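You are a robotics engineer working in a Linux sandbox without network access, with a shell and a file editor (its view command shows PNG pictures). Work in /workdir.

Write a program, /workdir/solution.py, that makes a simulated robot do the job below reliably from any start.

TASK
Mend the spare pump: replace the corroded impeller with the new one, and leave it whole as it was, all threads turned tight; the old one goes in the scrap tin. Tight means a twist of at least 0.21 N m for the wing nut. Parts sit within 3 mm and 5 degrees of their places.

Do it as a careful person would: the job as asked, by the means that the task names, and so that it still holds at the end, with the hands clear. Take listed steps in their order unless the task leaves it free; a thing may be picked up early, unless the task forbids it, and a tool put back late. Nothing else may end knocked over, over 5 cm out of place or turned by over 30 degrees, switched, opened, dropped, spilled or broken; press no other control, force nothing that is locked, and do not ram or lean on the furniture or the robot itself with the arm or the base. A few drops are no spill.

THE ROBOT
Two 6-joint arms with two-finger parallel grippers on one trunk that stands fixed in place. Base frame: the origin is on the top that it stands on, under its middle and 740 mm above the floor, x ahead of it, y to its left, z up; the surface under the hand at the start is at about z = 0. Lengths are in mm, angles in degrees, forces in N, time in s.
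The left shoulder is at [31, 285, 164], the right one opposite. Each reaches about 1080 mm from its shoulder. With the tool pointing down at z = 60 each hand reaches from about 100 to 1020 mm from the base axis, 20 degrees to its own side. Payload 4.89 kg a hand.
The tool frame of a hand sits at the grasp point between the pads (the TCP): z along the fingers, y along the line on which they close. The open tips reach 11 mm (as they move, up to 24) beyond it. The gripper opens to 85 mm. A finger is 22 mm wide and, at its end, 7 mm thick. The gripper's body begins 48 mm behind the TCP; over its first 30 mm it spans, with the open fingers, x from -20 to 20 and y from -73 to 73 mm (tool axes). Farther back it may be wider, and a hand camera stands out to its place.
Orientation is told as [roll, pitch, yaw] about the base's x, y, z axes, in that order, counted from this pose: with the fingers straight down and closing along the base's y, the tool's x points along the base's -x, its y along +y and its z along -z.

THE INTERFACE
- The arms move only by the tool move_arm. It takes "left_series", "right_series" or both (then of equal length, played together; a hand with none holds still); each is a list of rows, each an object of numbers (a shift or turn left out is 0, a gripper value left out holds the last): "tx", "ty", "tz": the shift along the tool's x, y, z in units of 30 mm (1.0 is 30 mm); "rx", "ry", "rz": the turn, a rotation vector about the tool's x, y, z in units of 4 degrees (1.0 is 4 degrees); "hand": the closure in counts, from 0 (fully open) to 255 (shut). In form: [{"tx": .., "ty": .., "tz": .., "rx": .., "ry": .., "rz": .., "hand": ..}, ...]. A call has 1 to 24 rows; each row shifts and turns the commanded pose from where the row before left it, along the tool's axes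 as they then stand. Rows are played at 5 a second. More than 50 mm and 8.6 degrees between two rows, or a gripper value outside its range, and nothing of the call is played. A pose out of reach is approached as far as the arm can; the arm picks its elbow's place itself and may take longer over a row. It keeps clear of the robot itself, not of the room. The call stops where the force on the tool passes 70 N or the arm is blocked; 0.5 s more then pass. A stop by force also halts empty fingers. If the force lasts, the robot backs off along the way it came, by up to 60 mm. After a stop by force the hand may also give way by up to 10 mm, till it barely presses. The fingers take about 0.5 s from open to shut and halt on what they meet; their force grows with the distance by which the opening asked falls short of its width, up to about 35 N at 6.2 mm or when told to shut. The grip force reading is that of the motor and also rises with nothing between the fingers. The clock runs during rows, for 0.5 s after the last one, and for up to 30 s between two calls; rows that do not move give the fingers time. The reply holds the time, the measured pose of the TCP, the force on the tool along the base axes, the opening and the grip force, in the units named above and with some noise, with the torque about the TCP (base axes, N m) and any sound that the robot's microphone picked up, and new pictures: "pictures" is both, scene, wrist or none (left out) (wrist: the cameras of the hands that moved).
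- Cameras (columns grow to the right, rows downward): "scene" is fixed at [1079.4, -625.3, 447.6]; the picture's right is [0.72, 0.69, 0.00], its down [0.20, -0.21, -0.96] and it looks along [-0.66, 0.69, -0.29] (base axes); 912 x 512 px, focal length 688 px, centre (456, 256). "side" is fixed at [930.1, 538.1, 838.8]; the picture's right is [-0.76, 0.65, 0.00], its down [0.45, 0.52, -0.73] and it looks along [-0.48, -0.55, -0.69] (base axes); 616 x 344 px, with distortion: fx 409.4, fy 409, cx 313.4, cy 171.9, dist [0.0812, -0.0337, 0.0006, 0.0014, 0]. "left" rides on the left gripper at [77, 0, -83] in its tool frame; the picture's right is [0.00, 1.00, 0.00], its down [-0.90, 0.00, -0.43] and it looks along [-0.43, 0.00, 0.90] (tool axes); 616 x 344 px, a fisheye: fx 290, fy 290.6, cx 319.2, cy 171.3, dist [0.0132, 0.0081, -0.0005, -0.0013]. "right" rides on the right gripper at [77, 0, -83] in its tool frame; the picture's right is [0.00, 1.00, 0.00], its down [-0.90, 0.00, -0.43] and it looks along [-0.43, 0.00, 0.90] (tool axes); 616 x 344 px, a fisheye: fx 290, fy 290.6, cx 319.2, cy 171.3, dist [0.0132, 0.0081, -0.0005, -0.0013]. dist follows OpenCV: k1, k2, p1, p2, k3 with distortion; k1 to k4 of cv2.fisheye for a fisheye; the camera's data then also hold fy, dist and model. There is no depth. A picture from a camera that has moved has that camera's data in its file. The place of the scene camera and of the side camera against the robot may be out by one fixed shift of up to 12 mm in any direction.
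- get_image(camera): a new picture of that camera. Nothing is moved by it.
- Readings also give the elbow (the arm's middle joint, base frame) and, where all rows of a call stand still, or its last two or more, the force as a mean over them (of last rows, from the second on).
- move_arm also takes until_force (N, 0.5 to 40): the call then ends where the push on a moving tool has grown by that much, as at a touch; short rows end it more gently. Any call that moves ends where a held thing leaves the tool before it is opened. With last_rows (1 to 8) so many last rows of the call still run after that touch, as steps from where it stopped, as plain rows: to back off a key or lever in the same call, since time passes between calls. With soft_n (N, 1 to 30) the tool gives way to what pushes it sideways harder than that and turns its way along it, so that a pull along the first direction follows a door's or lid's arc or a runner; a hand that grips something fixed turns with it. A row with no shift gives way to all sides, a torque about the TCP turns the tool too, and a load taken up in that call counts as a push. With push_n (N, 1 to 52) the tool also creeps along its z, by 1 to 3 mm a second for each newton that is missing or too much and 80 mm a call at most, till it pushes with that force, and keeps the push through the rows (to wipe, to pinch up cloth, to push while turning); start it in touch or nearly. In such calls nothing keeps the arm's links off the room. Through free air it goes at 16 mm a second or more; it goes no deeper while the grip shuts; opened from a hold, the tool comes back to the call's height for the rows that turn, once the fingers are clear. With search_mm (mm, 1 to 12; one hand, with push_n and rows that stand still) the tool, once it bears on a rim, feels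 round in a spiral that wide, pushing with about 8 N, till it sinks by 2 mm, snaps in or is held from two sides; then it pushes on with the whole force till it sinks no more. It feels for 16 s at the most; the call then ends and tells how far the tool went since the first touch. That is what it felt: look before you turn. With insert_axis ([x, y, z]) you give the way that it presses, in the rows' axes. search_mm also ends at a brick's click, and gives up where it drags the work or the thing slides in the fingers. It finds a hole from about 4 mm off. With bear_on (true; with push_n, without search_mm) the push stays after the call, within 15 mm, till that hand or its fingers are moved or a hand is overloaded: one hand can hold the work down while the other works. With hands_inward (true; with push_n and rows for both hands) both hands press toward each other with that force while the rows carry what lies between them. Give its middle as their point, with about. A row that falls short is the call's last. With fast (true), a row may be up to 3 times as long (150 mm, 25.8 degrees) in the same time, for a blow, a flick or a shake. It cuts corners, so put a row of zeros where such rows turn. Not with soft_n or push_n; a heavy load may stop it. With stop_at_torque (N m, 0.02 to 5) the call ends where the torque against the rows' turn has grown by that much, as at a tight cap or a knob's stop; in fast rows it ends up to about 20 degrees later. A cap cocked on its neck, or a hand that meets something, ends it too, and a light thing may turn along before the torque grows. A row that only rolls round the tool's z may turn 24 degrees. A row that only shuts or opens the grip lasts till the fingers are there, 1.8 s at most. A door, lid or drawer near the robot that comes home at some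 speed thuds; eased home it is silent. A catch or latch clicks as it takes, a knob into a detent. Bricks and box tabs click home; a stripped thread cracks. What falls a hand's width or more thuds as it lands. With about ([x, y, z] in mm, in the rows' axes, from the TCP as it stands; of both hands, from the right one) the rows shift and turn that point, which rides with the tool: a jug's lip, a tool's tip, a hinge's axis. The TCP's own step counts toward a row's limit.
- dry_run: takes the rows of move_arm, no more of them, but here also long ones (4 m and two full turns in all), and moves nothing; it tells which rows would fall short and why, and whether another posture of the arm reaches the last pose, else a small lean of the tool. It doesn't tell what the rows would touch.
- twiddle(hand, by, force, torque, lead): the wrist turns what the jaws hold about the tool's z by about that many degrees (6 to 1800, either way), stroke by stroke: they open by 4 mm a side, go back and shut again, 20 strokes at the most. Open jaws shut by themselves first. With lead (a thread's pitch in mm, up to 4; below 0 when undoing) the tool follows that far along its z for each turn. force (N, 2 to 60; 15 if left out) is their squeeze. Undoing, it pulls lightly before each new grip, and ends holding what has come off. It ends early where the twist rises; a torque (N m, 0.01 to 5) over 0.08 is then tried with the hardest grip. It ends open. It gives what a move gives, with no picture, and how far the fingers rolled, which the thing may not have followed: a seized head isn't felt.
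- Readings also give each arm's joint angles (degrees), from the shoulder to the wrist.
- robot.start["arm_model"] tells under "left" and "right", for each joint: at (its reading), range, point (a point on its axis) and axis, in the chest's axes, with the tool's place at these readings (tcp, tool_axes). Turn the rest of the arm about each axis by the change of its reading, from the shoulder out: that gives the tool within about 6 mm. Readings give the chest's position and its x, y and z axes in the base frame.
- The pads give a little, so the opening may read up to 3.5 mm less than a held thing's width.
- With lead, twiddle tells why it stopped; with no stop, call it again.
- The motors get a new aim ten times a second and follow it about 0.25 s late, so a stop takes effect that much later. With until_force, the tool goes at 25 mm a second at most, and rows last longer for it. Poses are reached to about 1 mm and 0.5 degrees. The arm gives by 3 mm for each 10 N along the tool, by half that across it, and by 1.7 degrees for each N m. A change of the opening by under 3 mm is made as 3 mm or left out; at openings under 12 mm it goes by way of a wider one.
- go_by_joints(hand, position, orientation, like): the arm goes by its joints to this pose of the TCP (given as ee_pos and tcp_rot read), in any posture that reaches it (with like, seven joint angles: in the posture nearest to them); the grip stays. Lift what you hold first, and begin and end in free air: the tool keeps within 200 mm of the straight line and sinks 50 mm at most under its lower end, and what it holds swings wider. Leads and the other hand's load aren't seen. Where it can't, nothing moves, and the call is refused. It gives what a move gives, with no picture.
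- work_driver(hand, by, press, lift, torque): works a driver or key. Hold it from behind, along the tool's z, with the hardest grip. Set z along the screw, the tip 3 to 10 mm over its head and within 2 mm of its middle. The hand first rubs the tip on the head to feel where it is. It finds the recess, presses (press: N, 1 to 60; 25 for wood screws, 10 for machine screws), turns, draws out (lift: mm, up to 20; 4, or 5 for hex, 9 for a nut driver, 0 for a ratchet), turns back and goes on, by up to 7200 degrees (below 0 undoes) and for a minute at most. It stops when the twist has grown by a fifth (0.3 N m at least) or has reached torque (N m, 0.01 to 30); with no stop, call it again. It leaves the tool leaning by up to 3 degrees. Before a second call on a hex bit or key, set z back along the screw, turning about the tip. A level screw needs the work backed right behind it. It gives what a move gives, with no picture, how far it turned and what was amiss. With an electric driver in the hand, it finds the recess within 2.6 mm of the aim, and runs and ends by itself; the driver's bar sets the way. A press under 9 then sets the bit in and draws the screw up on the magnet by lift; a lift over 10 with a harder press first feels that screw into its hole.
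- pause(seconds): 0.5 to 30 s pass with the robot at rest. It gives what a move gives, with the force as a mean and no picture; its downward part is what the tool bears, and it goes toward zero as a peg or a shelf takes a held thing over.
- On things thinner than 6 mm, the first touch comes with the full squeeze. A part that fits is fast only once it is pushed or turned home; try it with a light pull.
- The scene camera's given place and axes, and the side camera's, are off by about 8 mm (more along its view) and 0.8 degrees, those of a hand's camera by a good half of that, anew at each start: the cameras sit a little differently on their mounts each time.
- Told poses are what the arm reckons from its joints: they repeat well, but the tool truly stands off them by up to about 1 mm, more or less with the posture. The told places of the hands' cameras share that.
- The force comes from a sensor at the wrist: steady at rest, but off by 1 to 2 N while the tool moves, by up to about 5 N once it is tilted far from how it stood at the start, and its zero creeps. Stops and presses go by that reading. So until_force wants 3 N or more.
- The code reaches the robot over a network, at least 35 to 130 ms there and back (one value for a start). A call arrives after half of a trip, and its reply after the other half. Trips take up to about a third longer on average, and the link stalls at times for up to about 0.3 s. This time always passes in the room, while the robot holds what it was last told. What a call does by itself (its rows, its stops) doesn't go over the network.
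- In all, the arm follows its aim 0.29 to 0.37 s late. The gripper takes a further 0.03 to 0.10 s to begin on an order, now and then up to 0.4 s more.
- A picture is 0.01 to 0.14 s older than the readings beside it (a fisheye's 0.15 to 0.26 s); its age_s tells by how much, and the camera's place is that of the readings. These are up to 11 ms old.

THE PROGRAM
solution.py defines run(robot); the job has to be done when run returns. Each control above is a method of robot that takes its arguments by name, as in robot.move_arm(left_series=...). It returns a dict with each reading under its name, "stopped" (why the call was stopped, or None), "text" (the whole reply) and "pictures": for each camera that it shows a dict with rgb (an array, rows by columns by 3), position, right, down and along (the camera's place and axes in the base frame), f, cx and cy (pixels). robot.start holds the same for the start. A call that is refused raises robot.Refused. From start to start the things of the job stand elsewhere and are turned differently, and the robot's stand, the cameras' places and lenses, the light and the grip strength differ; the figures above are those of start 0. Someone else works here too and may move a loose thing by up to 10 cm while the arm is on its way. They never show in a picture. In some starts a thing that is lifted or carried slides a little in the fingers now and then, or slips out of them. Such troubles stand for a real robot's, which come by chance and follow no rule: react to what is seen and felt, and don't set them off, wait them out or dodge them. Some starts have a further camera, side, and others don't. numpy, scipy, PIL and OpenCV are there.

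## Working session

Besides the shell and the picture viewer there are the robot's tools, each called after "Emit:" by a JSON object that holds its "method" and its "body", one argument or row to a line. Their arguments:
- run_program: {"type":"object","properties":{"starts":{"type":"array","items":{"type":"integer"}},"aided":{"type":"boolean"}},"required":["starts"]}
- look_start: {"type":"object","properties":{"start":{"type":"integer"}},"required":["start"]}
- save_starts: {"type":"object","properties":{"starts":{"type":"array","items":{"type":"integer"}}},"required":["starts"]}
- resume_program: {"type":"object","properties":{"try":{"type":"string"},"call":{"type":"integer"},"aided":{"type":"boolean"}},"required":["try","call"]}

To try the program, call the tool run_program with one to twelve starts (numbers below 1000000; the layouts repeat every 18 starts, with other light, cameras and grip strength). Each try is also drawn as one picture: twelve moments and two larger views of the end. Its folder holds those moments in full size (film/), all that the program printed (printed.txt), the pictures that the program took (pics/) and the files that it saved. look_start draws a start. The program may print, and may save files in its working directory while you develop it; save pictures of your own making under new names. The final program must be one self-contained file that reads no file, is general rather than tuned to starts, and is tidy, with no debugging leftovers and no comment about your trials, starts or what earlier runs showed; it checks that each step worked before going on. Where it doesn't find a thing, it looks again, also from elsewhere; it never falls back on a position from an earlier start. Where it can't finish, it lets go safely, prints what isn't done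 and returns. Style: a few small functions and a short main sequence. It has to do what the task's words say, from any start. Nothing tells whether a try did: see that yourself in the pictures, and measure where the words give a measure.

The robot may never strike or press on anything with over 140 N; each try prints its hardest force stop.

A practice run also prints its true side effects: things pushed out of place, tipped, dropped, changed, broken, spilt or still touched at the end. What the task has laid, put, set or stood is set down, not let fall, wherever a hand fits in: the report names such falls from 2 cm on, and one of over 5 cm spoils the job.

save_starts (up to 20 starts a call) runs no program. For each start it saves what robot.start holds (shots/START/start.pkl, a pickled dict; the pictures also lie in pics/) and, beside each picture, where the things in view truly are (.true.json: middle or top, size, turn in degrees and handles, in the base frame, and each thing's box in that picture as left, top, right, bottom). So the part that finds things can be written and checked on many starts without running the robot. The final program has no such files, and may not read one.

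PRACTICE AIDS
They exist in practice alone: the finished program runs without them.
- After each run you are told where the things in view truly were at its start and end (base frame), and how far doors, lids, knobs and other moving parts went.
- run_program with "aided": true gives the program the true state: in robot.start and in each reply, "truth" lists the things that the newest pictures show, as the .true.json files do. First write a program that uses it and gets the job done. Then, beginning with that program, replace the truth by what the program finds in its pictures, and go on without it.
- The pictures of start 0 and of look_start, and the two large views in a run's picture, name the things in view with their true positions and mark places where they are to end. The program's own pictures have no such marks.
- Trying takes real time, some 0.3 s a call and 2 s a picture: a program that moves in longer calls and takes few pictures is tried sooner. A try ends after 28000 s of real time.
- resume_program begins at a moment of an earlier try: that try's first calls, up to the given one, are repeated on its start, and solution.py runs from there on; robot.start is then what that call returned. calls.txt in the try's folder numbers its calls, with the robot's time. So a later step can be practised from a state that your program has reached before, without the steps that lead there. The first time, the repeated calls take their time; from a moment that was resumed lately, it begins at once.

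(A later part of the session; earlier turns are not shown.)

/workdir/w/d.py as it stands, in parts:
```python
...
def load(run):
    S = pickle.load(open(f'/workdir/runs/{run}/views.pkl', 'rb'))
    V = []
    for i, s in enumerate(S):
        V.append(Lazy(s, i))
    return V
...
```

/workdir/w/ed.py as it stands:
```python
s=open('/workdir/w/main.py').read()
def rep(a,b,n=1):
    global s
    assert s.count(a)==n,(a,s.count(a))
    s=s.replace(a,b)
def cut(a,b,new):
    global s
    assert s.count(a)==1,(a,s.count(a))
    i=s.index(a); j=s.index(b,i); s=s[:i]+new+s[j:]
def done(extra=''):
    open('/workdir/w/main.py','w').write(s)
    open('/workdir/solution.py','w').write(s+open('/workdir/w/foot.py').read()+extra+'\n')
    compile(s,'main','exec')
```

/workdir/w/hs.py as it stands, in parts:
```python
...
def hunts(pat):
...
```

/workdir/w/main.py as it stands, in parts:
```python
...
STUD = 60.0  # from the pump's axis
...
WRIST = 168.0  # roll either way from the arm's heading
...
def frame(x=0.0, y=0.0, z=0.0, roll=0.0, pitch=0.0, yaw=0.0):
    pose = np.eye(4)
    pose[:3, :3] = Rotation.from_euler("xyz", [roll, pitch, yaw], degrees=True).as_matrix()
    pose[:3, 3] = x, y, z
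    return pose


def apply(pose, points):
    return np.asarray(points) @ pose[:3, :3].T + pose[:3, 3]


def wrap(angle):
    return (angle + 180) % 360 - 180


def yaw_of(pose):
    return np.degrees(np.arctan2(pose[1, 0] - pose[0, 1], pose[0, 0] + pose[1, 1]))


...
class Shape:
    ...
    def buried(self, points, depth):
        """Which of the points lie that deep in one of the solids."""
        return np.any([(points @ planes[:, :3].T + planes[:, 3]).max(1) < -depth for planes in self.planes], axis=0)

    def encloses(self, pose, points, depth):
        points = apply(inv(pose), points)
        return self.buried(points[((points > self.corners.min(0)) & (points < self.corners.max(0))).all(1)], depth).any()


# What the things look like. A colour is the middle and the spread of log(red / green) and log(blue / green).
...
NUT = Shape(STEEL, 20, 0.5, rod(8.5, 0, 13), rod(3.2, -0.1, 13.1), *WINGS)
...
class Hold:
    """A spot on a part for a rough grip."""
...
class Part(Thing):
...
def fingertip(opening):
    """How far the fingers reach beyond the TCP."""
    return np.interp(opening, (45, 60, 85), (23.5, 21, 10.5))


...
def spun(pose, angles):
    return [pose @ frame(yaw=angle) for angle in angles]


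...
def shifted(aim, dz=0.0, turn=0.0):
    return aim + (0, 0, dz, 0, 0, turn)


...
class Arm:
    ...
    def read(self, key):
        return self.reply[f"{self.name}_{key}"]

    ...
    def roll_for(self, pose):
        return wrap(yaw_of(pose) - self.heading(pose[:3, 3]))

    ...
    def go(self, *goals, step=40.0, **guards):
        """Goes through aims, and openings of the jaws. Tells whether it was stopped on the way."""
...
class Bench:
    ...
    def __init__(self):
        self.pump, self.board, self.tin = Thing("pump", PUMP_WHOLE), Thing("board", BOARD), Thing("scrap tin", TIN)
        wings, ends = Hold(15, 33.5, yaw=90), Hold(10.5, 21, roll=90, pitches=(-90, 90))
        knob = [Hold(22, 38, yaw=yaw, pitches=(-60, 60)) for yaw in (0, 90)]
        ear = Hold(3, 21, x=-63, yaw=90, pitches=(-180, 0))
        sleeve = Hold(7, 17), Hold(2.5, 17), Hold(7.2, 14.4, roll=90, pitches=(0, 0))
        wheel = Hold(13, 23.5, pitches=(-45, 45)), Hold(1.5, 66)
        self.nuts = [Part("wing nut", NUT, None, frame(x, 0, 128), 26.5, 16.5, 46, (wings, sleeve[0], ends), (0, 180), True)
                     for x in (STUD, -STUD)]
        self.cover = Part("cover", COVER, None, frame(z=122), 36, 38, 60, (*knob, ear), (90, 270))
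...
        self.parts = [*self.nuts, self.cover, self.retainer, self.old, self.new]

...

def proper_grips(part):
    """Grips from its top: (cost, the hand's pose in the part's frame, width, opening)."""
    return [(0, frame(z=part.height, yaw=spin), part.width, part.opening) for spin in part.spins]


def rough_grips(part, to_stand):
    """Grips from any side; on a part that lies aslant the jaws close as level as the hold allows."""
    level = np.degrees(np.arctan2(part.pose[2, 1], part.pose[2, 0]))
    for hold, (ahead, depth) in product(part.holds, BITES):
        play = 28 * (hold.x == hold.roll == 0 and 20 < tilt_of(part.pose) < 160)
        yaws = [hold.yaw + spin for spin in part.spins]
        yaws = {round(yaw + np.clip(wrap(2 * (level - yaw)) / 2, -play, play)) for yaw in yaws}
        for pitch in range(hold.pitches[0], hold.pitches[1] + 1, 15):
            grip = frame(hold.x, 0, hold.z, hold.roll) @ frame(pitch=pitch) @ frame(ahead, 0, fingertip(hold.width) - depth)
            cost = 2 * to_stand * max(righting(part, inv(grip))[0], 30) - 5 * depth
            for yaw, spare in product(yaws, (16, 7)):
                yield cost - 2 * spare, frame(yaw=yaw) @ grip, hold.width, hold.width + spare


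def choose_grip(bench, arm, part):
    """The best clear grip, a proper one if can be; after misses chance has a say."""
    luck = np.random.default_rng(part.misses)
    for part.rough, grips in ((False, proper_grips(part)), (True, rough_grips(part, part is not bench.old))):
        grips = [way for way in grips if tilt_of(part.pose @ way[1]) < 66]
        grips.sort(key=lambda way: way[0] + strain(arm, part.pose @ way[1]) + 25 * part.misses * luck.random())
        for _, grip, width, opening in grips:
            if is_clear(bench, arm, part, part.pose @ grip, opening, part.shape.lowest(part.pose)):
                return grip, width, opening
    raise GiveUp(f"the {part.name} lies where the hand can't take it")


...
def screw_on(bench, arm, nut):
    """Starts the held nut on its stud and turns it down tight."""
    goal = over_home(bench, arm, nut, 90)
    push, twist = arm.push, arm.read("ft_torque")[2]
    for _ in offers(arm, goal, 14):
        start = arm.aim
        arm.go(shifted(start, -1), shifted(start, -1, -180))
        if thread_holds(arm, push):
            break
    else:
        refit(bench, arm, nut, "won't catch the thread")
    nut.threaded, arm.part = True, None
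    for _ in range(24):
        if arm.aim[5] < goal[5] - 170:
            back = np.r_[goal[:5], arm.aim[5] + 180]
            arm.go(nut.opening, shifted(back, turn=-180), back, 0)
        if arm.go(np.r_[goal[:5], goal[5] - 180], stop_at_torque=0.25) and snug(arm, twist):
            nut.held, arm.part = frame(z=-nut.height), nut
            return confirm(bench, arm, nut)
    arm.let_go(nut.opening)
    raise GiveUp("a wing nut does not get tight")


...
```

```bash
cd /workdir/w; awk 'length>120{print FILENAME": "FNR": "length": "$0}' main.py; python3 -m pyflakes main.py 2>&1 | head; sleep 420; tail -n +42 ev_nut.txt | cut -c1-150
```

```text
main.py: 128: 121:         return self.buried(points[((points > self.corners.min(0)) & (points < self.corners.max(0))).all(1)], depth).any()
main.py: 589: 122:         self.go(np.r_[self.aim[:2], max(self.aim[2], 380), self.aim[3:]], np.array([x, y, 580, 0, 0, self.start_heading]))
main.py: 602: 124:         self.nuts = [Part("wing nut", NUT, None, frame(x, 0, 128), 26.5, 16.5, 46, (wings, sleeve[0], ends), (0, 180), True)
main.py: 712: 123:     for middle, z, reach, turn in ((last, near, 150, 0), (pump, 230, 150, 30), (last, 330, 280, 0), (board, 230, 220, 30)):
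main.py: 793: 124:             grip = frame(hold.x, 0, hold.z, hold.roll) @ frame(pitch=pitch) @ frame(ahead, 0, fingertip(hold.width) - depth)
python3.13: No module named pyflakes
41 026_start16:20 wing nut 434 53 8 t90 off 111 rank ([2], []) | x1.0 x1.5 x-0.4 x-0.0 OK4.9 x0.6 x0.7 x1.0 x0.2 x0.6 92s
42 026_start16:29 wing nut 447 48 8 t90 off 4 rank ([2], []) | twin x0.3 x-1.2 twin OK8.3 54s
43 026_start16:44 wing nut 445 45 8 t90 off 7 rank ([1], []) | twin x-0.2 x2.0 OK5.8 54s
44 026_start16:49 wing nut 441 45 8 t90 off 9 rank ([1], []) | twin x-1.0 x0.2 OK5.9 54s
45 026_start17:20 wing nut 363 22 19 t0 off 62 rank ([0], []) | near5.0(t4) x-1.2 x-0.1 x-0.1 x0.3 x2.2 x2.5 x0.0 x-0.0 x0.9 130s
46 026_start17:29 wing nut 305 205 20 t0 off 1 rank ([0], []) | OK15.2 15s
47 026_start8:92 wing nut 389 16 8 t90 off 63 rank ([0], []) | OK9.6 13s
48 026_start8:97 wing nut 377 23 8 t90 off 14 rank ([0], []) | OK9.6 10s
49 026_start8:112 wing nut 365 20 8 t90 off 10 rank ([0], []) | OK9.2 13s
50 026_start8:117 wing nut 295 314 11 t180 off 165 rank ([], []) | x-0.0 x-0.6 x1.2 OK6.9 49s
51 026_start8:132 wing nut 403 201 20 t180 off 4 rank ([0], []) | OK16.4 17s
52 026_start8:147 wing nut 430 -104 8 t90 off 54 rank ([0], []) | OK7.2 10s
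53 026_start8:157 wing nut 419 -105 8 t90 off 11 rank ([0], []) | OK10.0 13s
54 028_start1:20 wing nut 465 -20 19 t0 off 20 rank ([0], []) | OK9.4 8s
55 028_start1:33 wing nut 462 287 20 t0 off 1 rank ([0], []) | OK16.9 18s
56 028_start10:20 wing nut 538 -80 141 t53 off 18 rank ([], [2]) | x0.0 x-0.8 x-1.3 x-0.0 x0.2 x0.7 x2.7 x-0.0 x1.7 x0.3 121s
57 028_start12:52 wing nut 422 48 17 t90 off 40 rank ([1], []) | x4.3 x-0.1 twin OK10.7 57s
58 028_start12:57 wing nut 474 117 20 t0 off 8 rank ([0], []) | OK15.7 17s
59 028_start14:20 wing nut 586 -14 136 t123 off 29 rank ([], [8]) | x2.4 x-1.5 x-1.2 x0.2 x2.8 x0.1 x1.2 x2.0 x-0.0 x1.5 108s
```

```bash
cd /workdir/w; tail -n +61 ev_nut.txt | cut -c1-150; cat > e5.py <<'E'
from ed import *
rep('''        points = apply(inv(pose), points)
        return self.buried(points[((points > self.corners.min(0)) & (points < self.corners.max(0))).all(1)], depth).any()
''','''        points = apply(inv(pose), points)
        near = ((points > self.corners.min(0)) & (points < self.corners.max(0))).all(1)
        return self.buried(points[near], depth).any()
''')
rep('''        self.go(np.r_[self.aim[:2], max(self.aim[2], 380), self.aim[3:]], np.array([x, y, 580, 0, 0, self.start_heading]))
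''','''        self.go(shifted(self.aim, max(0, 380 - self.aim[2])), np.array([x, y, 580, 0, 0, self.start_heading]))
''')
cut("        wings, ends = Hold(15", "        self.cover = Part(", '''        nut = Hold(15, 33.5, yaw=90), Hold(7, 17), Hold(10.5, 21, roll=90, pitches=(-90, 90))
        knob = [Hold(22, 38, yaw=yaw, pitches=(-60, 60)) for yaw in (0, 90)]
        ear = Hold(3, 21, x=-63, yaw=90, pitches=(-180, 0))
        sleeve = Hold(7, 17), Hold(2.5, 17), Hold(7.2, 14.4, roll=90, pitches=(0, 0))
        wheel = Hold(13, 23.5, pitches=(-45, 45)), Hold(1.5, 66)
        self.nuts = [Part("wing nut", NUT, None, frame(x, 0, 128), 26.5, 16.5, 46, nut, (0, 180), threaded=True)
                     for x in (STUD, -STUD)]
''')
rep('''    for middle, z, reach, turn in ((last, near, 150, 0), (pump, 230, 150, 30), (last, 330, 280, 0), (board, 230, 220, 30)):
''','''    rounds = (last, near, 150, 0), (pump, 230, 150, 30), (last, 330, 280, 0), (board, 230, 220, 30)
    for middle, z, reach, turn in rounds:
''')
rep('''            grip = frame(hold.x, 0, hold.z, hold.roll) @ frame(pitch=pitch) @ frame(ahead, 0, fingertip(hold.width) - depth)
''','''            spot = frame(hold.x, 0, hold.z, hold.roll) @ frame(pitch=pitch)
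            grip = spot @ frame(ahead, 0, fingertip(hold.width) - depth)
''')
done()
E
python3 e5.py; awk 'length>120' main.py; cp main.py ../solution.py; wc -l ../solution.py
```

```text
60 028_start16:20 wing nut 436 14 21 t27 off 72 rank ([], []) | x-0.0 x1.1 x-1.1 x0.4 x0.4 x-0.0 x0.1 x0.3 x0.8 x0.2 111s
61 028_start3:57 wing nut 383 24 8 t90 off 53 rank ([0], []) | OK7.6 10s
62 028_start3:62 wing nut 483 199 20 t0 off 7 rank ([0], []) | OK13.2 15s
63 028_start8:52 wing nut 418 2 8 t90 off 79 rank ([0], []) | OK7.2 10s
1143 ../solution.py
```

Emit:
{"method": "run_program", "body": {
  "starts": [2001,2002,2003,2004,2005,2006,2007,2008]
}}

```text
start 2001: the program ran to its end; ended at 700 s after 377 calls; force stops 0; side effects: none; picture: runs/029_start2001/film.png
truly, at the start (base frame, mm): pump motor middle [483.0, -62.0, 71.0], turned 45.0 degrees; new impeller middle [449.0, 285.0, 19.0], turned 149.0 degrees; pump cover middle [483.0, -62.0, 138.0], turned 45.0 degrees; wing nut middle [526.0, -20.0, 139.0], turned 45.0 degrees; wing nut middle [441.0, -104.0, 139.0], turned 45.0 degrees; spare scrap top [558.0, -276.0, 4.0], turned 75.0 degrees; scrap tin middle [558.0, -276.0, 16.0], turned 75.0 degrees; spare pump leaflet middle [223.0, -25.0, 133.0], turned 99.0 degrees; pump board middle [554.0, 270.0, 5.0], turned 90.0 degrees
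truly, at the end (base frame, mm): pump motor middle [483.0, -62.0, 71.0], turned 45.0 degrees; new impeller middle [483.0, -62.0, 122.0], turned 107.0 degrees; pump cover middle [483.0, -62.0, 138.0], turned 44.0 degrees; wing nut middle [526.0, -20.0, 139.0], turned -159.0 degrees; wing nut middle [440.0, -104.0, 139.0], turned -166.0 degrees; corroded impeller middle [558.0, -278.0, 14.0], turned 23.0 degrees; spare scrap top [558.0, -276.0, 4.0], turned 75.0 degrees
The pump is mended.

start 2002: the program ran to its end; ended at 771 s after 390 calls; force stops 0; side effects: none; picture: runs/029_start2002/film.png
truly, at the start (base frame, mm): pump motor middle [511.0, -32.0, 71.0], turned 57.0 degrees; new impeller middle [509.0, 189.0, 19.0], turned 40.0 degrees; pump cover middle [511.0, -32.0, 138.0], turned 57.0 degrees; wing nut middle [544.0, 19.0, 139.0], turned 57.0 degrees; wing nut middle [478.0, -82.0, 139.0], turned 57.0 degrees; spare scrap top [564.0, -277.0, 4.0], turned 108.0 degrees; scrap tin middle [564.0, -277.0, 16.0], turned 108.0 degrees; pump board middle [522.0, 269.0, 5.0], turned 83.0 degrees; spare pump leaflet middle [209.0, 45.0, 133.0], turned 81.0 degrees
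truly, at the end (base frame, mm): pump motor middle [511.0, -31.0, 71.0], turned 57.0 degrees; new impeller middle [511.0, -31.0, 122.0], turned 18.0 degrees; pump cover middle [512.0, -31.0, 138.0], turned -123.0 degrees; wing nut middle [544.0, 19.0, 139.0], turned -156.0 degrees; wing nut middle [479.0, -82.0, 139.0], turned -163.0 degrees; corroded impeller middle [562.0, -275.0, 14.0], turned 33.0 degrees; spare scrap top [564.0, -277.0, 4.0], turned 108.0 degrees
Again: the cover is not where it was.
The pump is mended.

start 2003: the program ran to its end; ended at 721 s after 375 calls; force stops 0; side effects: none; picture: runs/029_start2003/film.png
truly, at the start (base frame, mm): pump motor middle [415.0, 23.0, 71.0], turned 79.0 degrees; new impeller middle [411.0, 276.0, 19.0], turned 137.0 degrees; pump cover middle [415.0, 23.0, 138.0], turned 79.0 degrees; wing nut middle [427.0, 82.0, 139.0], turned 79.0 degrees; wing nut middle [403.0, -36.0, 139.0], turned 79.0 degrees; spare scrap top [484.0, -213.0, 4.0], turned 83.0 degrees; pump board middle [464.0, 320.0, 5.0], turned 94.0 degrees; scrap tin middle [484.0, -213.0, 16.0], turned 83.0 degrees
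truly, at the end (base frame, mm): pump motor middle [415.0, 23.0, 71.0], turned 78.0 degrees; new impeller middle [415.0, 24.0, 122.0], turned 112.0 degrees; pump cover middle [416.0, 23.0, 138.0], turned 78.0 degrees; wing nut middle [427.0, 82.0, 139.0], turned 24.0 degrees; wing nut middle [403.0, -35.0, 139.0], turned -165.0 degrees; corroded impeller middle [485.0, -211.0, 14.0], turned 51.0 degrees; spare scrap top [484.0, -213.0, 4.0], turned 83.0 degrees
The pump is mended.

start 2004: the program ran to its end; ended at 723 s after 373 calls; force stops 0; side effects: none; picture: runs/029_start2004/film.png
truly, at the start (base frame, mm): pump motor middle [558.0, -17.0, 71.0], turned 109.0 degrees; new impeller middle [554.0, 229.0, 19.0], turned -75.0 degrees; pump cover middle [558.0, -17.0, 138.0], turned 109.0 degrees; wing nut middle [539.0, 40.0, 139.0], turned 109.0 degrees; wing nut middle [577.0, -74.0, 139.0], turned 109.0 degrees; spare scrap top [483.0, -210.0, 4.0], turned 86.0 degrees; scrap tin middle [483.0, -210.0, 16.0], turned 86.0 degrees; spare pump leaflet middle [210.0, -92.0, 133.0], turned 85.0 degrees
truly, at the end (base frame, mm): pump motor middle [557.0, -17.0, 71.0], turned 109.0 degrees; new impeller middle [557.0, -17.0, 122.0], turned -96.0 degrees; pump cover middle [557.0, -16.0, 138.0], turned 109.0 degrees; wing nut middle [538.0, 40.0, 139.0], turned 28.0 degrees; wing nut middle [576.0, -73.0, 139.0], turned 27.0 degrees; corroded impeller middle [484.0, -211.0, 14.0], turned 94.0 degrees; spare scrap top [483.0, -210.0, 4.0], turned 86.0 degrees
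The pump is mended.

start 2005: the program ran to its end; ended at 738 s after 393 calls; force stops 0; side effects: none; picture: runs/029_start2005/film.png
truly, at the start (base frame, mm): pump motor middle [481.0, -18.0, 71.0], turned 81.0 degrees; new impeller middle [406.0, 312.0, 19.0], turned -159.0 degrees; pump cover middle [481.0, -18.0, 138.0], turned 81.0 degrees; wing nut middle [490.0, 41.0, 139.0], turned 81.0 degrees; wing nut middle [471.0, -78.0, 139.0], turned 81.0 degrees; spare scrap top [459.0, -238.0, 4.0], turned 76.0 degrees; pump board middle [524.0, 278.0, 5.0], turned 83.0 degrees; scrap tin middle [459.0, -238.0, 16.0], turned 76.0 degrees; spare pump leaflet middle [207.0, -5.0, 133.0], turned 86.0 degrees
truly, at the end (base frame, mm): pump motor middle [479.0, -17.0, 71.0], turned 81.0 degrees; new impeller middle [479.0, -17.0, 122.0], turned 168.0 degrees; pump cover middle [480.0, -16.0, 138.0], turned 81.0 degrees; wing nut middle [489.0, 42.0, 139.0], turned 33.0 degrees; wing nut middle [470.0, -76.0, 139.0], turned -165.0 degrees; corroded impeller middle [460.0, -239.0, 14.0], turned 64.0 degrees; spare scrap top [459.0, -238.0, 4.0], turned 76.0 degrees
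The pump is mended.

start 2006: the program ran to its end; ended at 783 s after 402 calls; force stops 0; side effects: none; picture: runs/029_start2006/film.png
truly, at the start (base frame, mm): pump motor middle [503.0, -26.0, 71.0], turned 70.0 degrees; new impeller middle [573.0, 179.0, 19.0], turned -64.0 degrees; pump cover middle [503.0, -26.0, 138.0], turned 70.0 degrees; wing nut middle [524.0, 30.0, 139.0], turned 70.0 degrees; wing nut middle [482.0, -82.0, 139.0], turned 70.0 degrees; spare scrap top [564.0, -235.0, 4.0], turned 95.0 degrees; spare pump leaflet middle [214.0, -81.0, 133.0], turned 79.0 degrees; scrap tin middle [564.0, -235.0, 16.0], turned 95.0 degrees
truly, at the end (base frame, mm): pump motor middle [503.0, -26.0, 71.0], turned 70.0 degrees; new impeller middle [502.0, -26.0, 122.0], turned -83.0 degrees; pump cover middle [503.0, -26.0, 138.0], turned 70.0 degrees; wing nut middle [524.0, 30.0, 139.0], turned -156.0 degrees; wing nut middle [482.0, -82.0, 139.0], turned 174.0 degrees; corroded impeller middle [565.0, -236.0, 14.0], turned 40.0 degrees; spare scrap top [564.0, -235.0, 4.0], turned 95.0 degrees
Again: the cover slipped out.
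The pump is mended.

start 2007: the program ran to its end; ended at 781 s after 395 calls; force stops 0; side effects: none; picture: runs/029_start2007/film.png
truly, at the start (base frame, mm): pump motor middle [467.0, -22.0, 71.0], turned 129.0 degrees; new impeller middle [424.0, 207.0, 19.0], turned 12.0 degrees; pump cover middle [468.0, -22.0, 138.0], turned 129.0 degrees; wing nut middle [430.0, 25.0, 139.0], turned 129.0 degrees; wing nut middle [505.0, -69.0, 139.0], turned 129.0 degrees; spare scrap top [505.0, -282.0, 4.0], turned 108.0 degrees; scrap tin middle [505.0, -282.0, 16.0], turned 108.0 degrees; spare pump leaflet middle [227.0, 14.0, 133.0], turned 92.0 degrees; pump board middle [522.0, 258.0, 5.0], turned 88.0 degrees
truly, at the end (base frame, mm): pump motor middle [467.0, -23.0, 71.0], turned 129.0 degrees; new impeller middle [467.0, -22.0, 122.0], turned -15.0 degrees; pump cover middle [467.0, -22.0, 138.0], turned 129.0 degrees; wing nut middle [429.0, 24.0, 139.0], turned 14.0 degrees; wing nut middle [505.0, -69.0, 139.0], turned 19.0 degrees; corroded impeller middle [504.0, -281.0, 14.0], turned 95.0 degrees; spare scrap top [505.0, -282.0, 4.0], turned 108.0 degrees
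Again: the new impeller slipped out.
The pump is mended.

start 2008: the program ran to its end; ended at 788 s after 388 calls; force stops 0; side effects: none; picture: runs/029_start2008/film.png
truly, at the start (base frame, mm): pump motor middle [522.0, -44.0, 71.0], turned 115.0 degrees; new impeller middle [419.0, 296.0, 19.0], turned -118.0 degrees; pump cover middle [522.0, -44.0, 138.0], turned 115.0 degrees; wing nut middle [497.0, 11.0, 139.0], turned 115.0 degrees; wing nut middle [547.0, -98.0, 139.0], turned 115.0 degrees; spare scrap top [555.0, -245.0, 4.0], turned 87.0 degrees; spare pump leaflet middle [269.0, -10.0, 133.0], turned 94.0 degrees; scrap tin middle [555.0, -245.0, 16.0], turned 87.0 degrees
truly, at the end (base frame, mm): pump motor middle [521.0, -44.0, 71.0], turned 114.0 degrees; new impeller middle [521.0, -44.0, 122.0], turned -148.0 degrees; pump cover middle [521.0, -44.0, 138.0], turned 114.0 degrees; wing nut middle [497.0, 11.0, 139.0], turned 24.0 degrees; wing nut middle [546.0, -98.0, 139.0], turned 25.0 degrees; corroded impeller middle [556.0, -245.0, 14.0], turned 91.0 degrees; spare scrap top [555.0, -245.0, 4.0], turned 87.0 degrees
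The pump is mended.
```

View /workdir/runs/029_start2002/film.png

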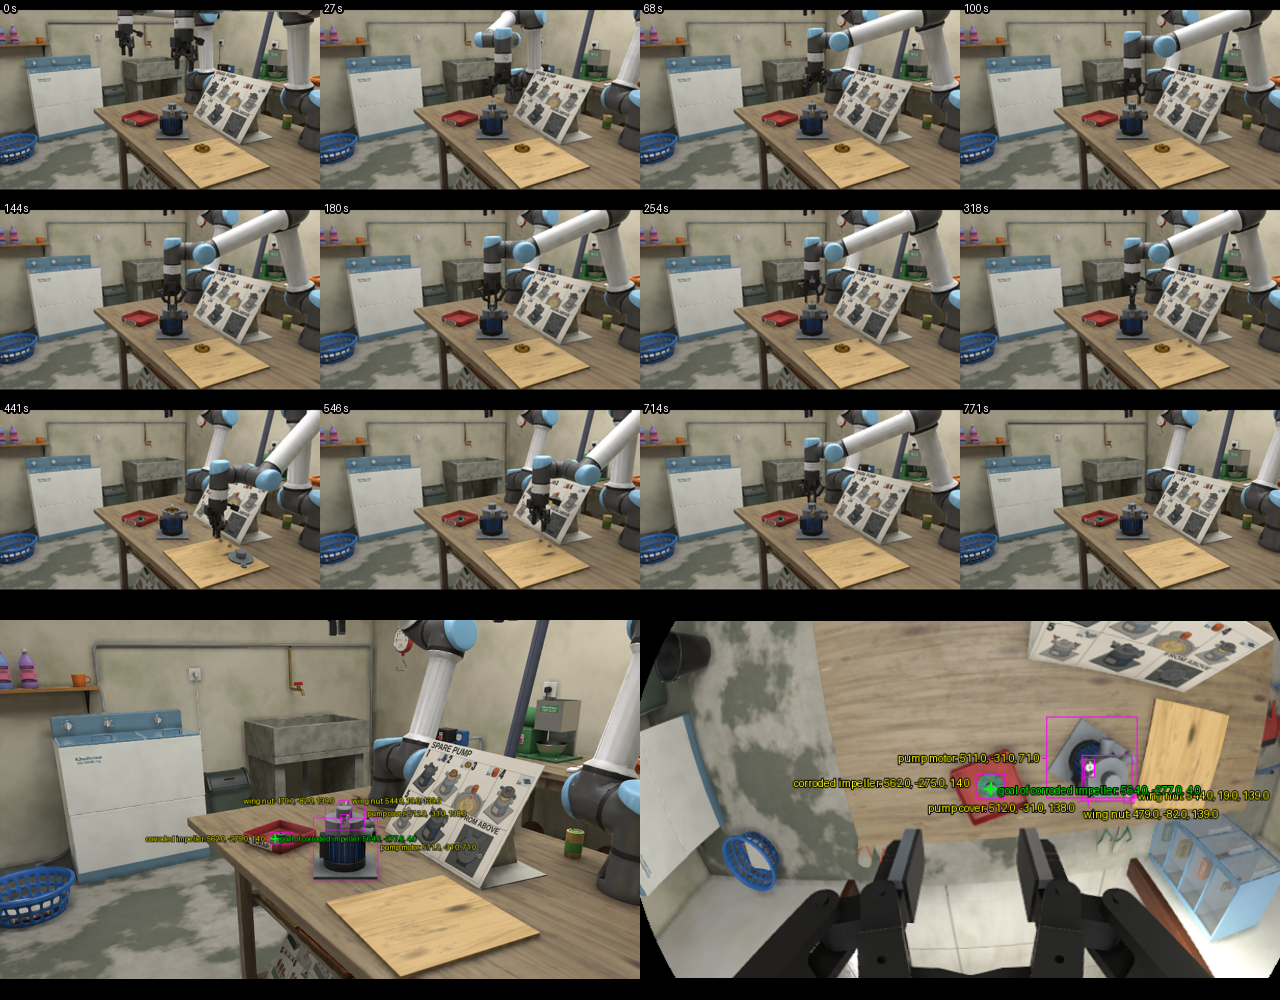

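```bash
cd /workdir/w; cat > mv.py <<'E'
from hs import *
for pat in ('019_*','02[0-8]_*'):
  for h in hunts(pat):
    t=h['truth']; p=h['thing'].pose
    if t and t['tilt']<2 and abs(p[2,3]-9)<.01 and norm(np.array(t['centre'][:2])-p[:2,3])>15:
        print(h['run'],h['name'],'moved',round(norm(np.array(t['centre'][:2])-p[:2,3])),'turned',round(wrap(t['yaw']-yaw_of(p))))
E
python3 mv.py; ls ../runs/029_start2002/pics | tail -3; cat ../runs/029_start2002/printed.txt
```

```text
020_start7 shaft retainer moved 85 turned -79
021_start4 new impeller moved 100 turned 34
023_start123 new impeller moved 61 turned 9
025_start4 new impeller moved 83 turned -64
026_start12 shaft retainer moved 52 turned 63
026_start7 new impeller moved 79 turned 132
028_start3 shaft retainer moved 55 turned -1
400_left.png
438_left.json
438_left.png
Again: the cover is not where it was.
The pump is mended.
```

```bash
cd /workdir/w; cat > mv.py <<'E'
from hs import *
for d in sorted(glob.glob('/workdir/runs/0*/views.pkl')):
    try: S=pickle.load(open(d,'rb'))
    except Exception: continue
    last={}
    for k,s in enumerate(S):
        if not isinstance(s,dict): break
        for t in s.get('truth') or []:
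            if t['name'] not in('pump cover','new impeller','shaft retainer') or 'centre' not in t: continue
            p=last.get(t['name'])
            if p and p['centre'][2]<30 and abs(p['centre'][2]-t['centre'][2])<1 and 25<norm(np.array(p['centre'])-t['centre'])<110 and t.get('tilt',0)<2:
                print(d.split('/')[3],k,t['name'],round(norm(np.array(p['centre'])-t['centre'])),round(wrap(t['yaw']-p['yaw'])))
            last[t['name']]=t
E
timeout 500 python3 mv.py
```

```text
016_start0 38 pump cover 84 3
017_start105 34 new impeller 51 -1
018_start1 34 new impeller 82 0
018_start15 38 pump cover 87 -2
019_start100 38 pump cover 81 -2
020_start7 39 shaft retainer 84 -2
020_start7 63 pump cover 70 0
020_start8 29 pump cover 33 0
020_start8 43 shaft retainer 80 0
021_start4 38 new impeller 99 6
023_start123 34 new impeller 62 -2
024_start8 38 pump cover 64 0
025_start4 49 new impeller 82 5
025_start7 78 shaft retainer 57 1
025_start7 125 pump cover 37 -90
026_start12 46 pump cover 37 0
026_start12 68 shaft retainer 51 -7
026_start7 47 shaft retainer 62 0
026_start7 58 new impeller 78 -3
028_start3 39 shaft retainer 54 -2
```

```bash
cd /workdir/w; cat > e6.py <<'E'
from ed import *
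cut("def proper_grips(", "def rough_grips(", '''def proper_grips(arm, part, home):
    """Grips from its top: (cost, the hand's pose in the part's frame, width, opening).

    Those are preferred with which the wrist can fit it the same way round as it was.
    """
    for grip in spun(frame(z=part.height), part.spins):
        yield 20 * (abs(arm.roll_for(home @ grip)) > WRIST), grip, part.width, part.opening


''')
rep('''    for part.rough, grips in ((False, proper_grips(part)), (True, rough_grips(part, part is not bench.old))):
''','''    proper, rough = proper_grips(arm, part, bench.pump.pose @ part.home), rough_grips(part, part is not bench.old)
    for part.rough, grips in ((False, proper), (True, rough)):
''')
rep('''            nut.held, arm.part = frame(z=-nut.height), nut
            return confirm''','''            print(f"A wing nut is tight at {arm.read('ft_torque')[2] - twist:.2f} N m.")
            nut.held, arm.part = frame(z=-nut.height), nut
            return confirm''')
done()
E
python3 e6.py; python3 hs.py '02[0-8]_*' | grep corroded; grep -h "match TIN" ../runs/023_start120/log.txt
```

```text
020_start5 37 4 corroded impeller last 474 -146 151 | true ('448 -109 10', -35.0, 180) | got 449 -109 8 y-14 t179 | pump 415 24
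020_start5 42 4 corroded impeller last 450 -108 18 | true ('448 -109 10', -35.0, 180) | got 449 -109 8 y-165 t179 | pump 415 24
020_start5 49 4 corroded impeller last 485 -236 4 | true ('472 -220 14', -150.0, 180) | got 473 -220 12 y132 t179 | pump 415 24
020_start6 42 4 corroded impeller last 560 -17 147 | true ('558 -17 122', 107.0, 0) | got 559 -17 108 y-29 t180 | pump 559 -17
020_start8 47 4 corroded impeller last 529 -97 170 | true ('503 -27 122', 65.0, 0) | got 503 -26 124 y36 t1 | pump 503 -25
020_start8 52 4 corroded impeller last 503 -26 126 | true ('502 -26 122', 65.0, 0) | got 502 -25 107 y54 t179 | pump 503 -25
020_start9 42 4 corroded impeller last 469 -21 149 | true ('467 -21 122', 129.0, 0) | got 468 -21 107 y37 t180 | pump 468 -21
021_start0 34 4 corroded impeller last 476 24 170 | true ('464 37 132', 42.0, 0) | got 476 24 180 y49 t0 | pump 493 7
021_start10 34 4 corroded impeller last 546 -6 169 | true ('546 -6 132', 114.0, 0) | got 546 -6 179 y114 t0 | pump 522 -44
021_start14 34 4 corroded impeller last 574 56 170 | true ('1237 497 -720', 126.0, 138) | got 574 56 180 y143 t0 | pump 549 -7
021_start16 34 4 corroded impeller last 467 26 170 | true ('478 46 10', -22.0, 180) | got 467 26 180 y83 t0 | pump 458 -47
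021_start17 34 4 corroded impeller last 397 64 169 | true ('396 63 132', 103.0, 0) | got 397 64 179 y103 t1 | pump 425 38
021_start4 34 4 corroded impeller last 507 -5 170 | true ('504 8 132', 64.0, 0) | got 507 -5 180 y57 t0 | pump 511 -31
023_start120 32 4 corroded impeller last 518 -167 169 | true ('515 -154 132', 67.0, 0) | got 514 -153 133 y167 t0 | pump 525 -94
024_start3 37 4 corroded impeller last 484 -62 170 | true ('503 -166 10', 2.0, 180) | got 503 -166 10 y72 t178 | pump 483 -62
024_start3 44 4 corroded impeller last 555 -289 4 | true ('555 -289 14', -64.0, 180) | got 555 -289 10 y-176 t179 | pump 483 -62
024_start6 52 4 corroded impeller last 558 -17 170 | true ('562 -132 15', -83.0, 147) | got 563 -133 15 y161 t149 | pump 558 -17
024_start6 57 4 corroded impeller last 564 -128 23 | true ('562 -132 15', -83.0, 147) | got 563 -132 15 y-175 t149 | pump 558 -17
024_start6 62 4 corroded impeller last 564 -127 23 | true ('562 -132 15', -83.0, 147) | got 563 -132 15 y163 t149 | pump 558 -17
024_start6 67 4 corroded impeller last 564 -127 23 | true ('562 -132 15', -83.0, 147) | got 563 -132 15 y165 t149 | pump 558 -17
024_start6 72 4 corroded impeller last 564 -127 23 | true ('562 -132 15', -83.0, 147) | got 563 -133 15 y158 t149 | pump 558 -17
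024_start6 77 4 corroded impeller last 564 -127 23 | true ('562 -132 15', -83.0, 147) | got 563 -132 15 y167 t149 | pump 558 -17
024_start6 82 4 corroded impeller last 564 -127 23 | true ('562 -132 15', -83.0, 147) | got 563 -132 15 y170 t149 | pump 558 -17
024_start6 87 4 corroded impeller last 564 -127 23 | true ('562 -132 15', -83.0, 147) | got 563 -133 15 y163 t149 | pump 558 -17
024_start6 92 4 corroded impeller last 564 -127 23 | true ('562 -132 15', -83.0, 147) | got 563 -133 15 y157 t149 | pump 558 -17
024_start6 99 4 corroded impeller last 489 -217 4 | true ('479 -221 14', -156.0, 180) | got 480 -221 14 y-66 t180 | pump 558 -17
025_start4 42 4 corroded impeller last 511 -32 170 | true ('516 -44 144', 44.0, 51) | got 516 -44 144 y22 t51 | pump 511 -32
025_start7 82 4 corroded impeller last 481 -18 170 | true ('436 -137 28', -124.0, 38) | got 435 -137 28 y157 t37 | pump 481 -18
025_start7 87 4 corroded impeller last 434 -142 20 | true ('436 -137 28', -124.0, 37) | got 435 -137 28 y175 t36 | pump 481 -18
025_start7 92 4 corroded impeller last 434 -142 19 | true ('435 -137 28', -124.0, 36) | got 435 -137 27 y-170 t35 | pump 481 -18
026_start5 46 4 corroded impeller last 410 19 112 | true ('408 16 145', 93.0, 27) | got 408 16 146 y169 t26 | pump 410 19
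026_start5 51 4 corroded impeller last 398 -8 170 | true ('405 -14 137', 100.0, 19) | got 405 -13 137 y133 t19 | pump 410 19
026_start7 51 4 corroded impeller last 481 -18 170 | true ('480 -51 137', 77.0, 20) | got 480 -51 137 y34 t19 | pump 481 -18
026_start8 62 4 corroded impeller last 503 -25 171 | true ('517 -66 132', 62.0, 0) | got 517 -65 132 y39 t0 | pump 503 -25
   match TIN [1, 3, 4, 5, 6] q 1.26 [485.1 -323.8 0.0 y-6.0 t0.0] 4.6s
   match TIN [37] q 1.26 [485.9 -326.5 0.0 y-6.0 t0.0] 0.2s
```

```bash
cd /workdir/w; sed -n 585,900p main.py
```

```text
        self.go(aim_of(pose_of(self.aim) @ frame(z=32), self.aim[5]))

    def park(self):
        """Draws the hand in and up without swinging the shoulder outwards."""
        x, y, _ = apply(frame(*self.base, yaw=self.start_heading), (280, -OFFSET * self.side, 0))
        self.go(shifted(self.aim, max(0, 380 - self.aim[2])), np.array([x, y, 580, 0, 0, self.start_heading]))


class Bench:
    """What is known of the things of the job."""

    def __init__(self):
        self.pump, self.board, self.tin = Thing("pump", PUMP_WHOLE), Thing("board", BOARD), Thing("scrap tin", TIN)
        nut = Hold(15, 33.5, yaw=90), Hold(7, 17), Hold(10.5, 21, roll=90, pitches=(-90, 90))
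        knob = [Hold(22, 38, yaw=yaw, pitches=(-60, 60)) for yaw in (0, 90)]
        ear = Hold(3, 21, x=-63, yaw=90, pitches=(-180, 0))
        sleeve = Hold(7, 17), Hold(2.5, 17), Hold(7.2, 14.4, roll=90, pitches=(0, 0))
        wheel = Hold(13, 23.5, pitches=(-45, 45)), Hold(1.5, 66)
        self.nuts = [Part("wing nut", NUT, None, frame(x, 0, 128), 26.5, 16.5, 46, nut, (0, 180), threaded=True)
                     for x in (STUD, -STUD)]
        self.cover = Part("cover", COVER, None, frame(z=122), 36, 38, 60, (*knob, ear), (90, 270))
        self.retainer = Part("shaft retainer", RETAINER, None, frame(z=132), 28, 17, 35, sleeve)
        self.old = Part("corroded impeller", OLD_IMPELLER, None, frame(z=CHAMBER), 31.5, 23.5, 42, wheel)
        self.new = Part("new impeller", NEW_IMPELLER, None, frame(z=CHAMBER), 31.5, 23.5, 42, wheel)
        self.parts = [*self.nuts, self.cover, self.retainer, self.old, self.new]

    def others(self, part):
        return [other for other in self.parts if other is not part and other.pose is not None]

    def by_pump(self, points, within=175):
        return norm(np.array(points)[..., :2] - self.pump.pose[:2, 3], axis=-1).min() < within

    def is_home(self, part):
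        off = inv(self.pump.pose @ part.home) @ part.pose
        return norm(off[:3, 3]) < 3.5 and tilt_of(off) < 4

    def in_tin(self, pose):
        return abs(apply(inv(self.tin.pose), pose[:3, 3]) - (0, 0, -20)).max() < 50


def route(bench, arm, goal):
    """The way up, across and down to an aim, high enough for the hand and its load to clear what lies between."""
    if norm(goal[:2] - arm.aim[:2]) < 12 and norm(goal[3:] - arm.aim[3:]) < 30:
        return [goal]
    part, line = arm.part, np.linspace(arm.aim[:2], goal[:2], 30)
    hang = 24 if not part else norm(apply(part.held, part.shape.points), axis=1).max() if part.rough else part.height
    level = (PUMP_TOP if bench.by_pump(line) or norm([goal[3:5], arm.aim[3:5]]) > 10 else 45) + 16 + hang
    level = max(level, min(arm.aim[2], goal[2]), min(max(arm.aim[2], goal[2]), 380) if not part else 0)
    return [np.r_[aim[:2], max(aim[2], level), 0, 0, aim[5]] for aim in (arm.aim, goal)] + [goal]


def travel(bench, arm, goal, opening=None):
    for _ in range(2):
        stopped = arm.go(*route(bench, arm, goal)[:-1], *([opening] if opening else []), goal)
        if not stopped and norm(arm.measured()[:3] - goal[:3]) < 8:
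            return
        arm.settle()
    raise GiveUp(f"the {arm.name} arm can't get to {goal[:3].round()}")


def look_from(bench, arm, point, z, roll=0.0, ahead=0.0, aside=0.0):
    """A view from a hand over a point, with the wrist rolled and the hand set off in its own frame."""
    pose = frame(*point[:2], z, yaw=arm.heading(point) + roll) @ frame(ahead, aside)
    travel(bench, arm, arm.aim_at(pose, roll), None if arm.part else 85)
    return arm.past_load(arm.look())


# Finding

def find_pump(bench, arms):
    """Surveys the bench from the parked hands and gives each hand's views."""
    views = {arm: [] for arm in arms}
    for arm in arms:
        arm.park()
    for roll in (0, -70, 70):
        for arm in arms:
            arm.go(np.r_[arm.aim[:5], arm.start_heading + roll])
            views[arm].append(arm.look())
        if any(spot_upright([views[arm][-1]], bench.pump, (450, 0), 400) for arm in arms):
            return views
    raise GiveUp("the pump is not to be seen")


def calibrate(bench, arm):
    """Finds how the hand's camera sits on its mount, from views of the pump from four sides."""
    pump = bench.pump
    for turn in (0, 25, -25):
        arm.mount[:], views, shifts = 0, [], []
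        spot_upright([look_from(bench, arm, pump.pose[:3, 3], 330, 3 * turn)], pump, pump.pose[:3, 3], 200)
        for roll, z, ahead, aside in ((135, 280, 0, -70), (45, 200, 20, 45), (-45, 200, 20, -45), (-135, 260, 0, 70)):
            views.append(look_from(bench, arm, pump.pose[:3, 3], z, roll + turn, ahead, aside))
            shifts.append(match(views[-1:], pump.shape, [pump.pose], (30, 30, 21), (5, 5, 5, 0, 0, 3))[1][:3, 3])
        system = np.vstack([np.c_[np.eye(3)[:, :2], -view.told[:3, :3]] for view in views])
        x, y, *arm.mount[:3] = np.linalg.lstsq(system, np.concatenate(shifts), rcond=None)[0]
        pose = refine(views, pump.shape, frame(x, y, yaw=yaw_of(pump.pose)), FLAT, mount=arm.mount)
        if quality(views, pump.shape, pose) > FAIR:
            pump.pose = pose
            return views
    raise GiveUp(f"the {arm.name} camera's views of the pump don't agree")


def find_board(bench, arm, views):
    """Looks for the board's outline wherever it would bear the new impeller."""
    place = bench.new.pose[:3, 3]
    for roll in (0, 90, -90):
        views = views + [look_from(bench, arm, place, 420, roll)]
        poses = sweep(views[-1:], BOARD, spun(frame(*place[:2]), range(0, 180, 4)), (170, 170, 0))
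        score, bench.board.pose = match(views, BOARD, poses[:6], (10, 10, 0))
        if score > FAIR:
            return
    raise GiveUp("the board is not to be seen")


def find_standing(bench, arm, views, thing, foot=0.0):
    """Finds a thing near the pump in the views at hand, else in new ones from higher up."""
    middle = bench.pump.pose[:3, 3]
    for roll in (0, 110, -110, None):
        if spot_upright(views, thing, middle, 520, foot):
            return
        if roll is not None:
            views = views[-2:] + [look_from(bench, arm, middle, 420, roll)]
    raise GiveUp(f"the {thing.name} is not to be seen")


def hunt(bench, arm, thing):
    """Looks for a thing that has been moved or has fallen: round its last place, round the pump, then farther off."""
    last, pump, board = (each.pose[:3, 3] for each in (thing, bench.pump, bench.board))
    views, near = [], 230 if bench.by_pump(last) else 130
    rounds = (last, near, 150, 0), (pump, 230, 150, 30), (last, 330, 280, 0), (board, 230, 220, 30)
    for middle, z, reach, turn in rounds:
        views = views[-4:] + [look_from(bench, arm, middle, z, roll + turn, -40) for roll in (135, 45, -45, -135)]
        if isinstance(thing, Part):
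            if spot_fallen(views, thing, middle, reach, bench):
                return
        elif sight(views, thing) or spot_upright(views, thing, middle, reach + 150):
            return
    raise GiveUp(f"the {thing.name} is lost")


def locate(bench, arm, thing, above=55):
    """Looks at a thing from above, and hunts for it if it is no longer there."""
    top = apply(thing.pose, thing.shape.points)[:, 2].max()
    top = max(top, PUMP_TOP * bench.by_pump(thing.pose[:3, 3], 150))
    view = look_from(bench, arm, thing.pose[:3, 3], top + above, ahead=15)
    if not sight([view], thing, 25, 90 if thing.shape is NUT else 12):
        hunt(bench, arm, thing)


def check(bench, arm, part, foot):
    """Looks at a part that has just been let go, expected upright with its foot at a point."""
    part.pose = frame(*foot, yaw=yaw_of(part.pose))
    if not sight([arm.look()], part, 6, 30):
        hunt(bench, arm, part)


# Taking and laying

@cache
def hand_shape(opening):
    """The fingers, the gripper's body, the wrist and the camera."""
    profiles = ((0, 0), (8, 0), (8, 18), (0, 18)), ((0, 18), (19, 18), (45, 70), (0, 70))
    fingers = [[(x, side * (opening / 2 + y), z - fingertip(opening)) for x in (-11, 11) for y, z in profile]
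               for profile in profiles for side in (1, -1)]
    return Shape(None, 250, 0, *fingers, box(21, 73, 47, 80), rod(42, 74, 280), apply(frame(-70), box(35, 30, 60, 120)))


def is_clear(bench, arm, part, pose, opening, floor):
    """Whether the open hand gets to a pose, from above and then along its fingers, without meeting anything."""
    hand = hand_shape(round(opening))
    if hand.lowest(pose) < floor or abs(arm.roll_for(pose)) > WRIST:
        return False
    path = [arm.aim, *route(bench, arm, arm.aim_at(pose @ frame(z=32))), arm.aim_at(pose)]
    things = [bench.pump, bench.board, *bench.others(part), *[bench.tin] * (not bench.in_tin(frame(*pose[:2, 3])))]
    edges = np.vstack([apply(thing.pose, thing.shape.points) for thing in things])
    for step in map(pose_of, [*np.linspace(path[-1], path[-2], 3), *np.linspace(path[-2], path[-3], 10)]):
        points = apply(step, np.vstack([hand.points, hand.corners]))
        if hand.encloses(step, edges, 0.5) or any(thing.shape.encloses(thing.pose, points, 2.6) for thing in things):
            return False
    return tilt_of(pose) < 2 or (all(joint[2] > 75 + PUMP_TOP * bench.by_pump(joint, 140) for joint in arm.wrist(pose))
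                                 and arm.reaches(path))


def strain(arm, pose):
    """How awkward a pose is; a wrist that leans back towards the robot may meet the leaflet."""
    inwards = max(0, 480 - norm(arm.wrist(pose)[0, :2]))
    return abs(arm.roll_for(pose)) / 20 + tilt_of(pose) * (0.5 + inwards / 100)


def righting(part, held):
    """The tilt that is left, and the hand's pitch, that stand a held part most nearly upright on a board."""
    def fault(turn):
        fall = part.shape.lowest(turn @ held) - hand_shape(part.width).lowest(turn)
        return tilt_of(turn @ held) + 12 * max(0, fall - part.shape.size / 15)

    return min((fault(frame(pitch=pitch)), pitch) for pitch in range(-60, 61, 5))


def proper_grips(arm, part, home):
    """Grips from its top: (cost, the hand's pose in the part's frame, width, opening).

    Those are preferred with which the wrist can fit it the same way round as it was.
    """
    for grip in spun(frame(z=part.height), part.spins):
        yield 20 * (abs(arm.roll_for(home @ grip)) > WRIST), grip, part.width, part.opening


def rough_grips(part, to_stand):
    """Grips from any side; on a part that lies aslant the jaws close as level as the hold allows."""
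    level = np.degrees(np.arctan2(part.pose[2, 1], part.pose[2, 0]))
    for hold, (ahead, depth) in product(part.holds, BITES):
        play = 28 * (hold.x == hold.roll == 0 and 20 < tilt_of(part.pose) < 160)
        yaws = [hold.yaw + spin for spin in part.spins]
        yaws = {round(yaw + np.clip(wrap(2 * (level - yaw)) / 2, -play, play)) for yaw in yaws}
        for pitch in range(hold.pitches[0], hold.pitches[1] + 1, 15):
            spot = frame(hold.x, 0, hold.z, hold.roll) @ frame(pitch=pitch)
            grip = spot @ frame(ahead, 0, fingertip(hold.width) - depth)
            cost = 2 * to_stand * max(righting(part, inv(grip))[0], 30) - 5 * depth
            for yaw, spare in product(yaws, (16, 7)):
                yield cost - 2 * spare, frame(yaw=yaw) @ grip, hold.width, hold.width + spare


def choose_grip(bench, arm, part):
    """The best clear grip, a proper one if can be; after misses chance has a say."""
    luck = np.random.default_rng(part.misses)
    proper, rough = proper_grips(arm, part, bench.pump.pose @ part.home), rough_grips(part, part is not bench.old)
    for part.rough, grips in ((False, proper), (True, rough)):
        grips = [way for way in grips if tilt_of(part.pose @ way[1]) < 66]
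        grips.sort(key=lambda way: way[0] + strain(arm, part.pose @ way[1]) + 25 * part.misses * luck.random())
        for _, grip, width, opening in grips:
            if is_clear(bench, arm, part, part.pose @ grip, opening, part.shape.lowest(part.pose)):
                return grip, width, opening
    raise GiveUp(f"the {part.name} lies where the hand can't take it")


def feel(arm, goal, step, force):
    """Goes to an aim slowly, and comes back if the hand meets something on the way."""
    start = arm.aim
    if arm.go(goal, step=step, until_force=force) and norm(arm.aim[:3] - goal[:3]) > 4:
        arm.go(start)
        raise Mishap("the hand met something on its way")


def approach(bench, arm, part, grip, opening, roll=0.0):
    """Brings the open fingers round the part, with a last look at it on the way."""
    near = arm.aim_at(part.pose @ grip @ frame(z=32), roll)
    if near[2] < PUMP_TOP and bench.by_pump(near):
        travel(bench, arm, [arm.aim, *route(bench, arm, near)][-2], opening)
        feel(arm, near, 20, 12)
    else:
        travel(bench, arm, near, opening)
    if not sight([arm.look()], part, 6, 0) and not part.rough and part.misses < 2:
        raise Mishap(f"the {part.name} is not where it was")
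    if len(part.spins) > 2 and tilt_of(grip) < 1:
        grip = frame(yaw=yaw_of(inv(part.pose @ grip) @ pose_of(arm.aim))) @ grip
    arm.go(aim_of(part.pose @ grip @ frame(z=24), arm.aim[5]))
    feel(arm, aim_of(part.pose @ grip, arm.aim[5]), 5, 6)


def pick(bench, arm, part):
    """Grips the part where it lies and lifts it clear."""
    grip, width, opening = choose_grip(bench, arm, part)
    part.misses += 1
    approach(bench, arm, part, grip, opening)
    arm.go(0)
    part.held = inv(arm.pose) @ part.pose
    part.held[1, 3] -= apply(part.held, part.shape.middle)[1]
    if not min(width, part.width) - 4.5 < arm.width < width + 4.5:  # a rough grip may roll the part
        arm.let_go(opening)
        raise Mishap(f"the jaws did not close on the {part.name}")
    part.misses = 0
    arm.part = part
    arm.go(aim_of(pose_of(arm.aim) @ frame(z=12), arm.aim[5]), step=4)
    arm.go(aim_of(pose_of(arm.aim) @ frame(z=24), arm.aim[5]), step=12)


def free_place(bench, arm, part):
    """A place on the board with room for the part and the hand.

    Places for which the upper arm stays back are preferred, as the leaflet stands in front of it.
    """
    def radius(thing):
        return max(thing.shape.radius, 24)

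    grid = lattice(np.arange(-140, 141, 5), np.arange(-150, 151, 5), [0]).reshape(-1, 3)
    places = apply(bench.board.pose, grid)[:, :2]
    stretch = norm(places - arm.base, axis=1)
    advance = arm.side * OFFSET * np.sin(np.radians([arm.heading(place) for place in places])) + stretch / 4
    spare = [(np.array([140, 150]) - abs(grid[:, :2])).min(1) - 20 - radius(part) / 2.5,
             stretch - 300, norm(places, axis=1) - 250, norm(places - bench.pump.pose[:2, 3], axis=1) - 180,
             *[norm(places - other.pose[:2, 3], axis=1) - radius(other) - radius(part) - 8
               for other in bench.others(part)]]
    return places[np.argmax(15 * np.minimum(np.min(spare, axis=0), 40 * part.rough) - advance)]


def lower(bench, arm, place, level, pitch=0):
    """Lowers the held part onto a level at a place. Tells whether it got there."""
    def pose(yaw):
        turn = frame(pitch=pitch, yaw=yaw)
        x, y, _ = apply(turn @ part.held, part.shape.middle)
        low = min(part.shape.lowest(turn @ part.held), hand_shape(round(arm.width)).lowest(turn))
        return frame(place[0] - x, place[1] - y, level - low) @ turn

    part = arm.part
    poses = [pose(arm.aim[5] + turn) for turn in sorted(range(-180, 180, 15), key=abs)]
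    poses.sort(key=lambda way: strain(arm, way) if pitch else 0)
    goal = next((arm.aim_at(way) for way in poses if is_clear(bench, arm, part, way, arm.width + 20, level - 1)), None)
    if goal is None:
        raise GiveUp(f"there is no room to set the {part.name} down")
    travel(bench, arm, shifted(goal, 38))
    arm.go(shifted(goal, -12), step=4, until_force=3)
    return arm.aim[2] < goal[2] + 7


def lay(bench, arm, part):
    """Stands the held part on the board."""
    if not lower(bench, arm, free_place(bench, arm, part), BOARD_TOP):
```

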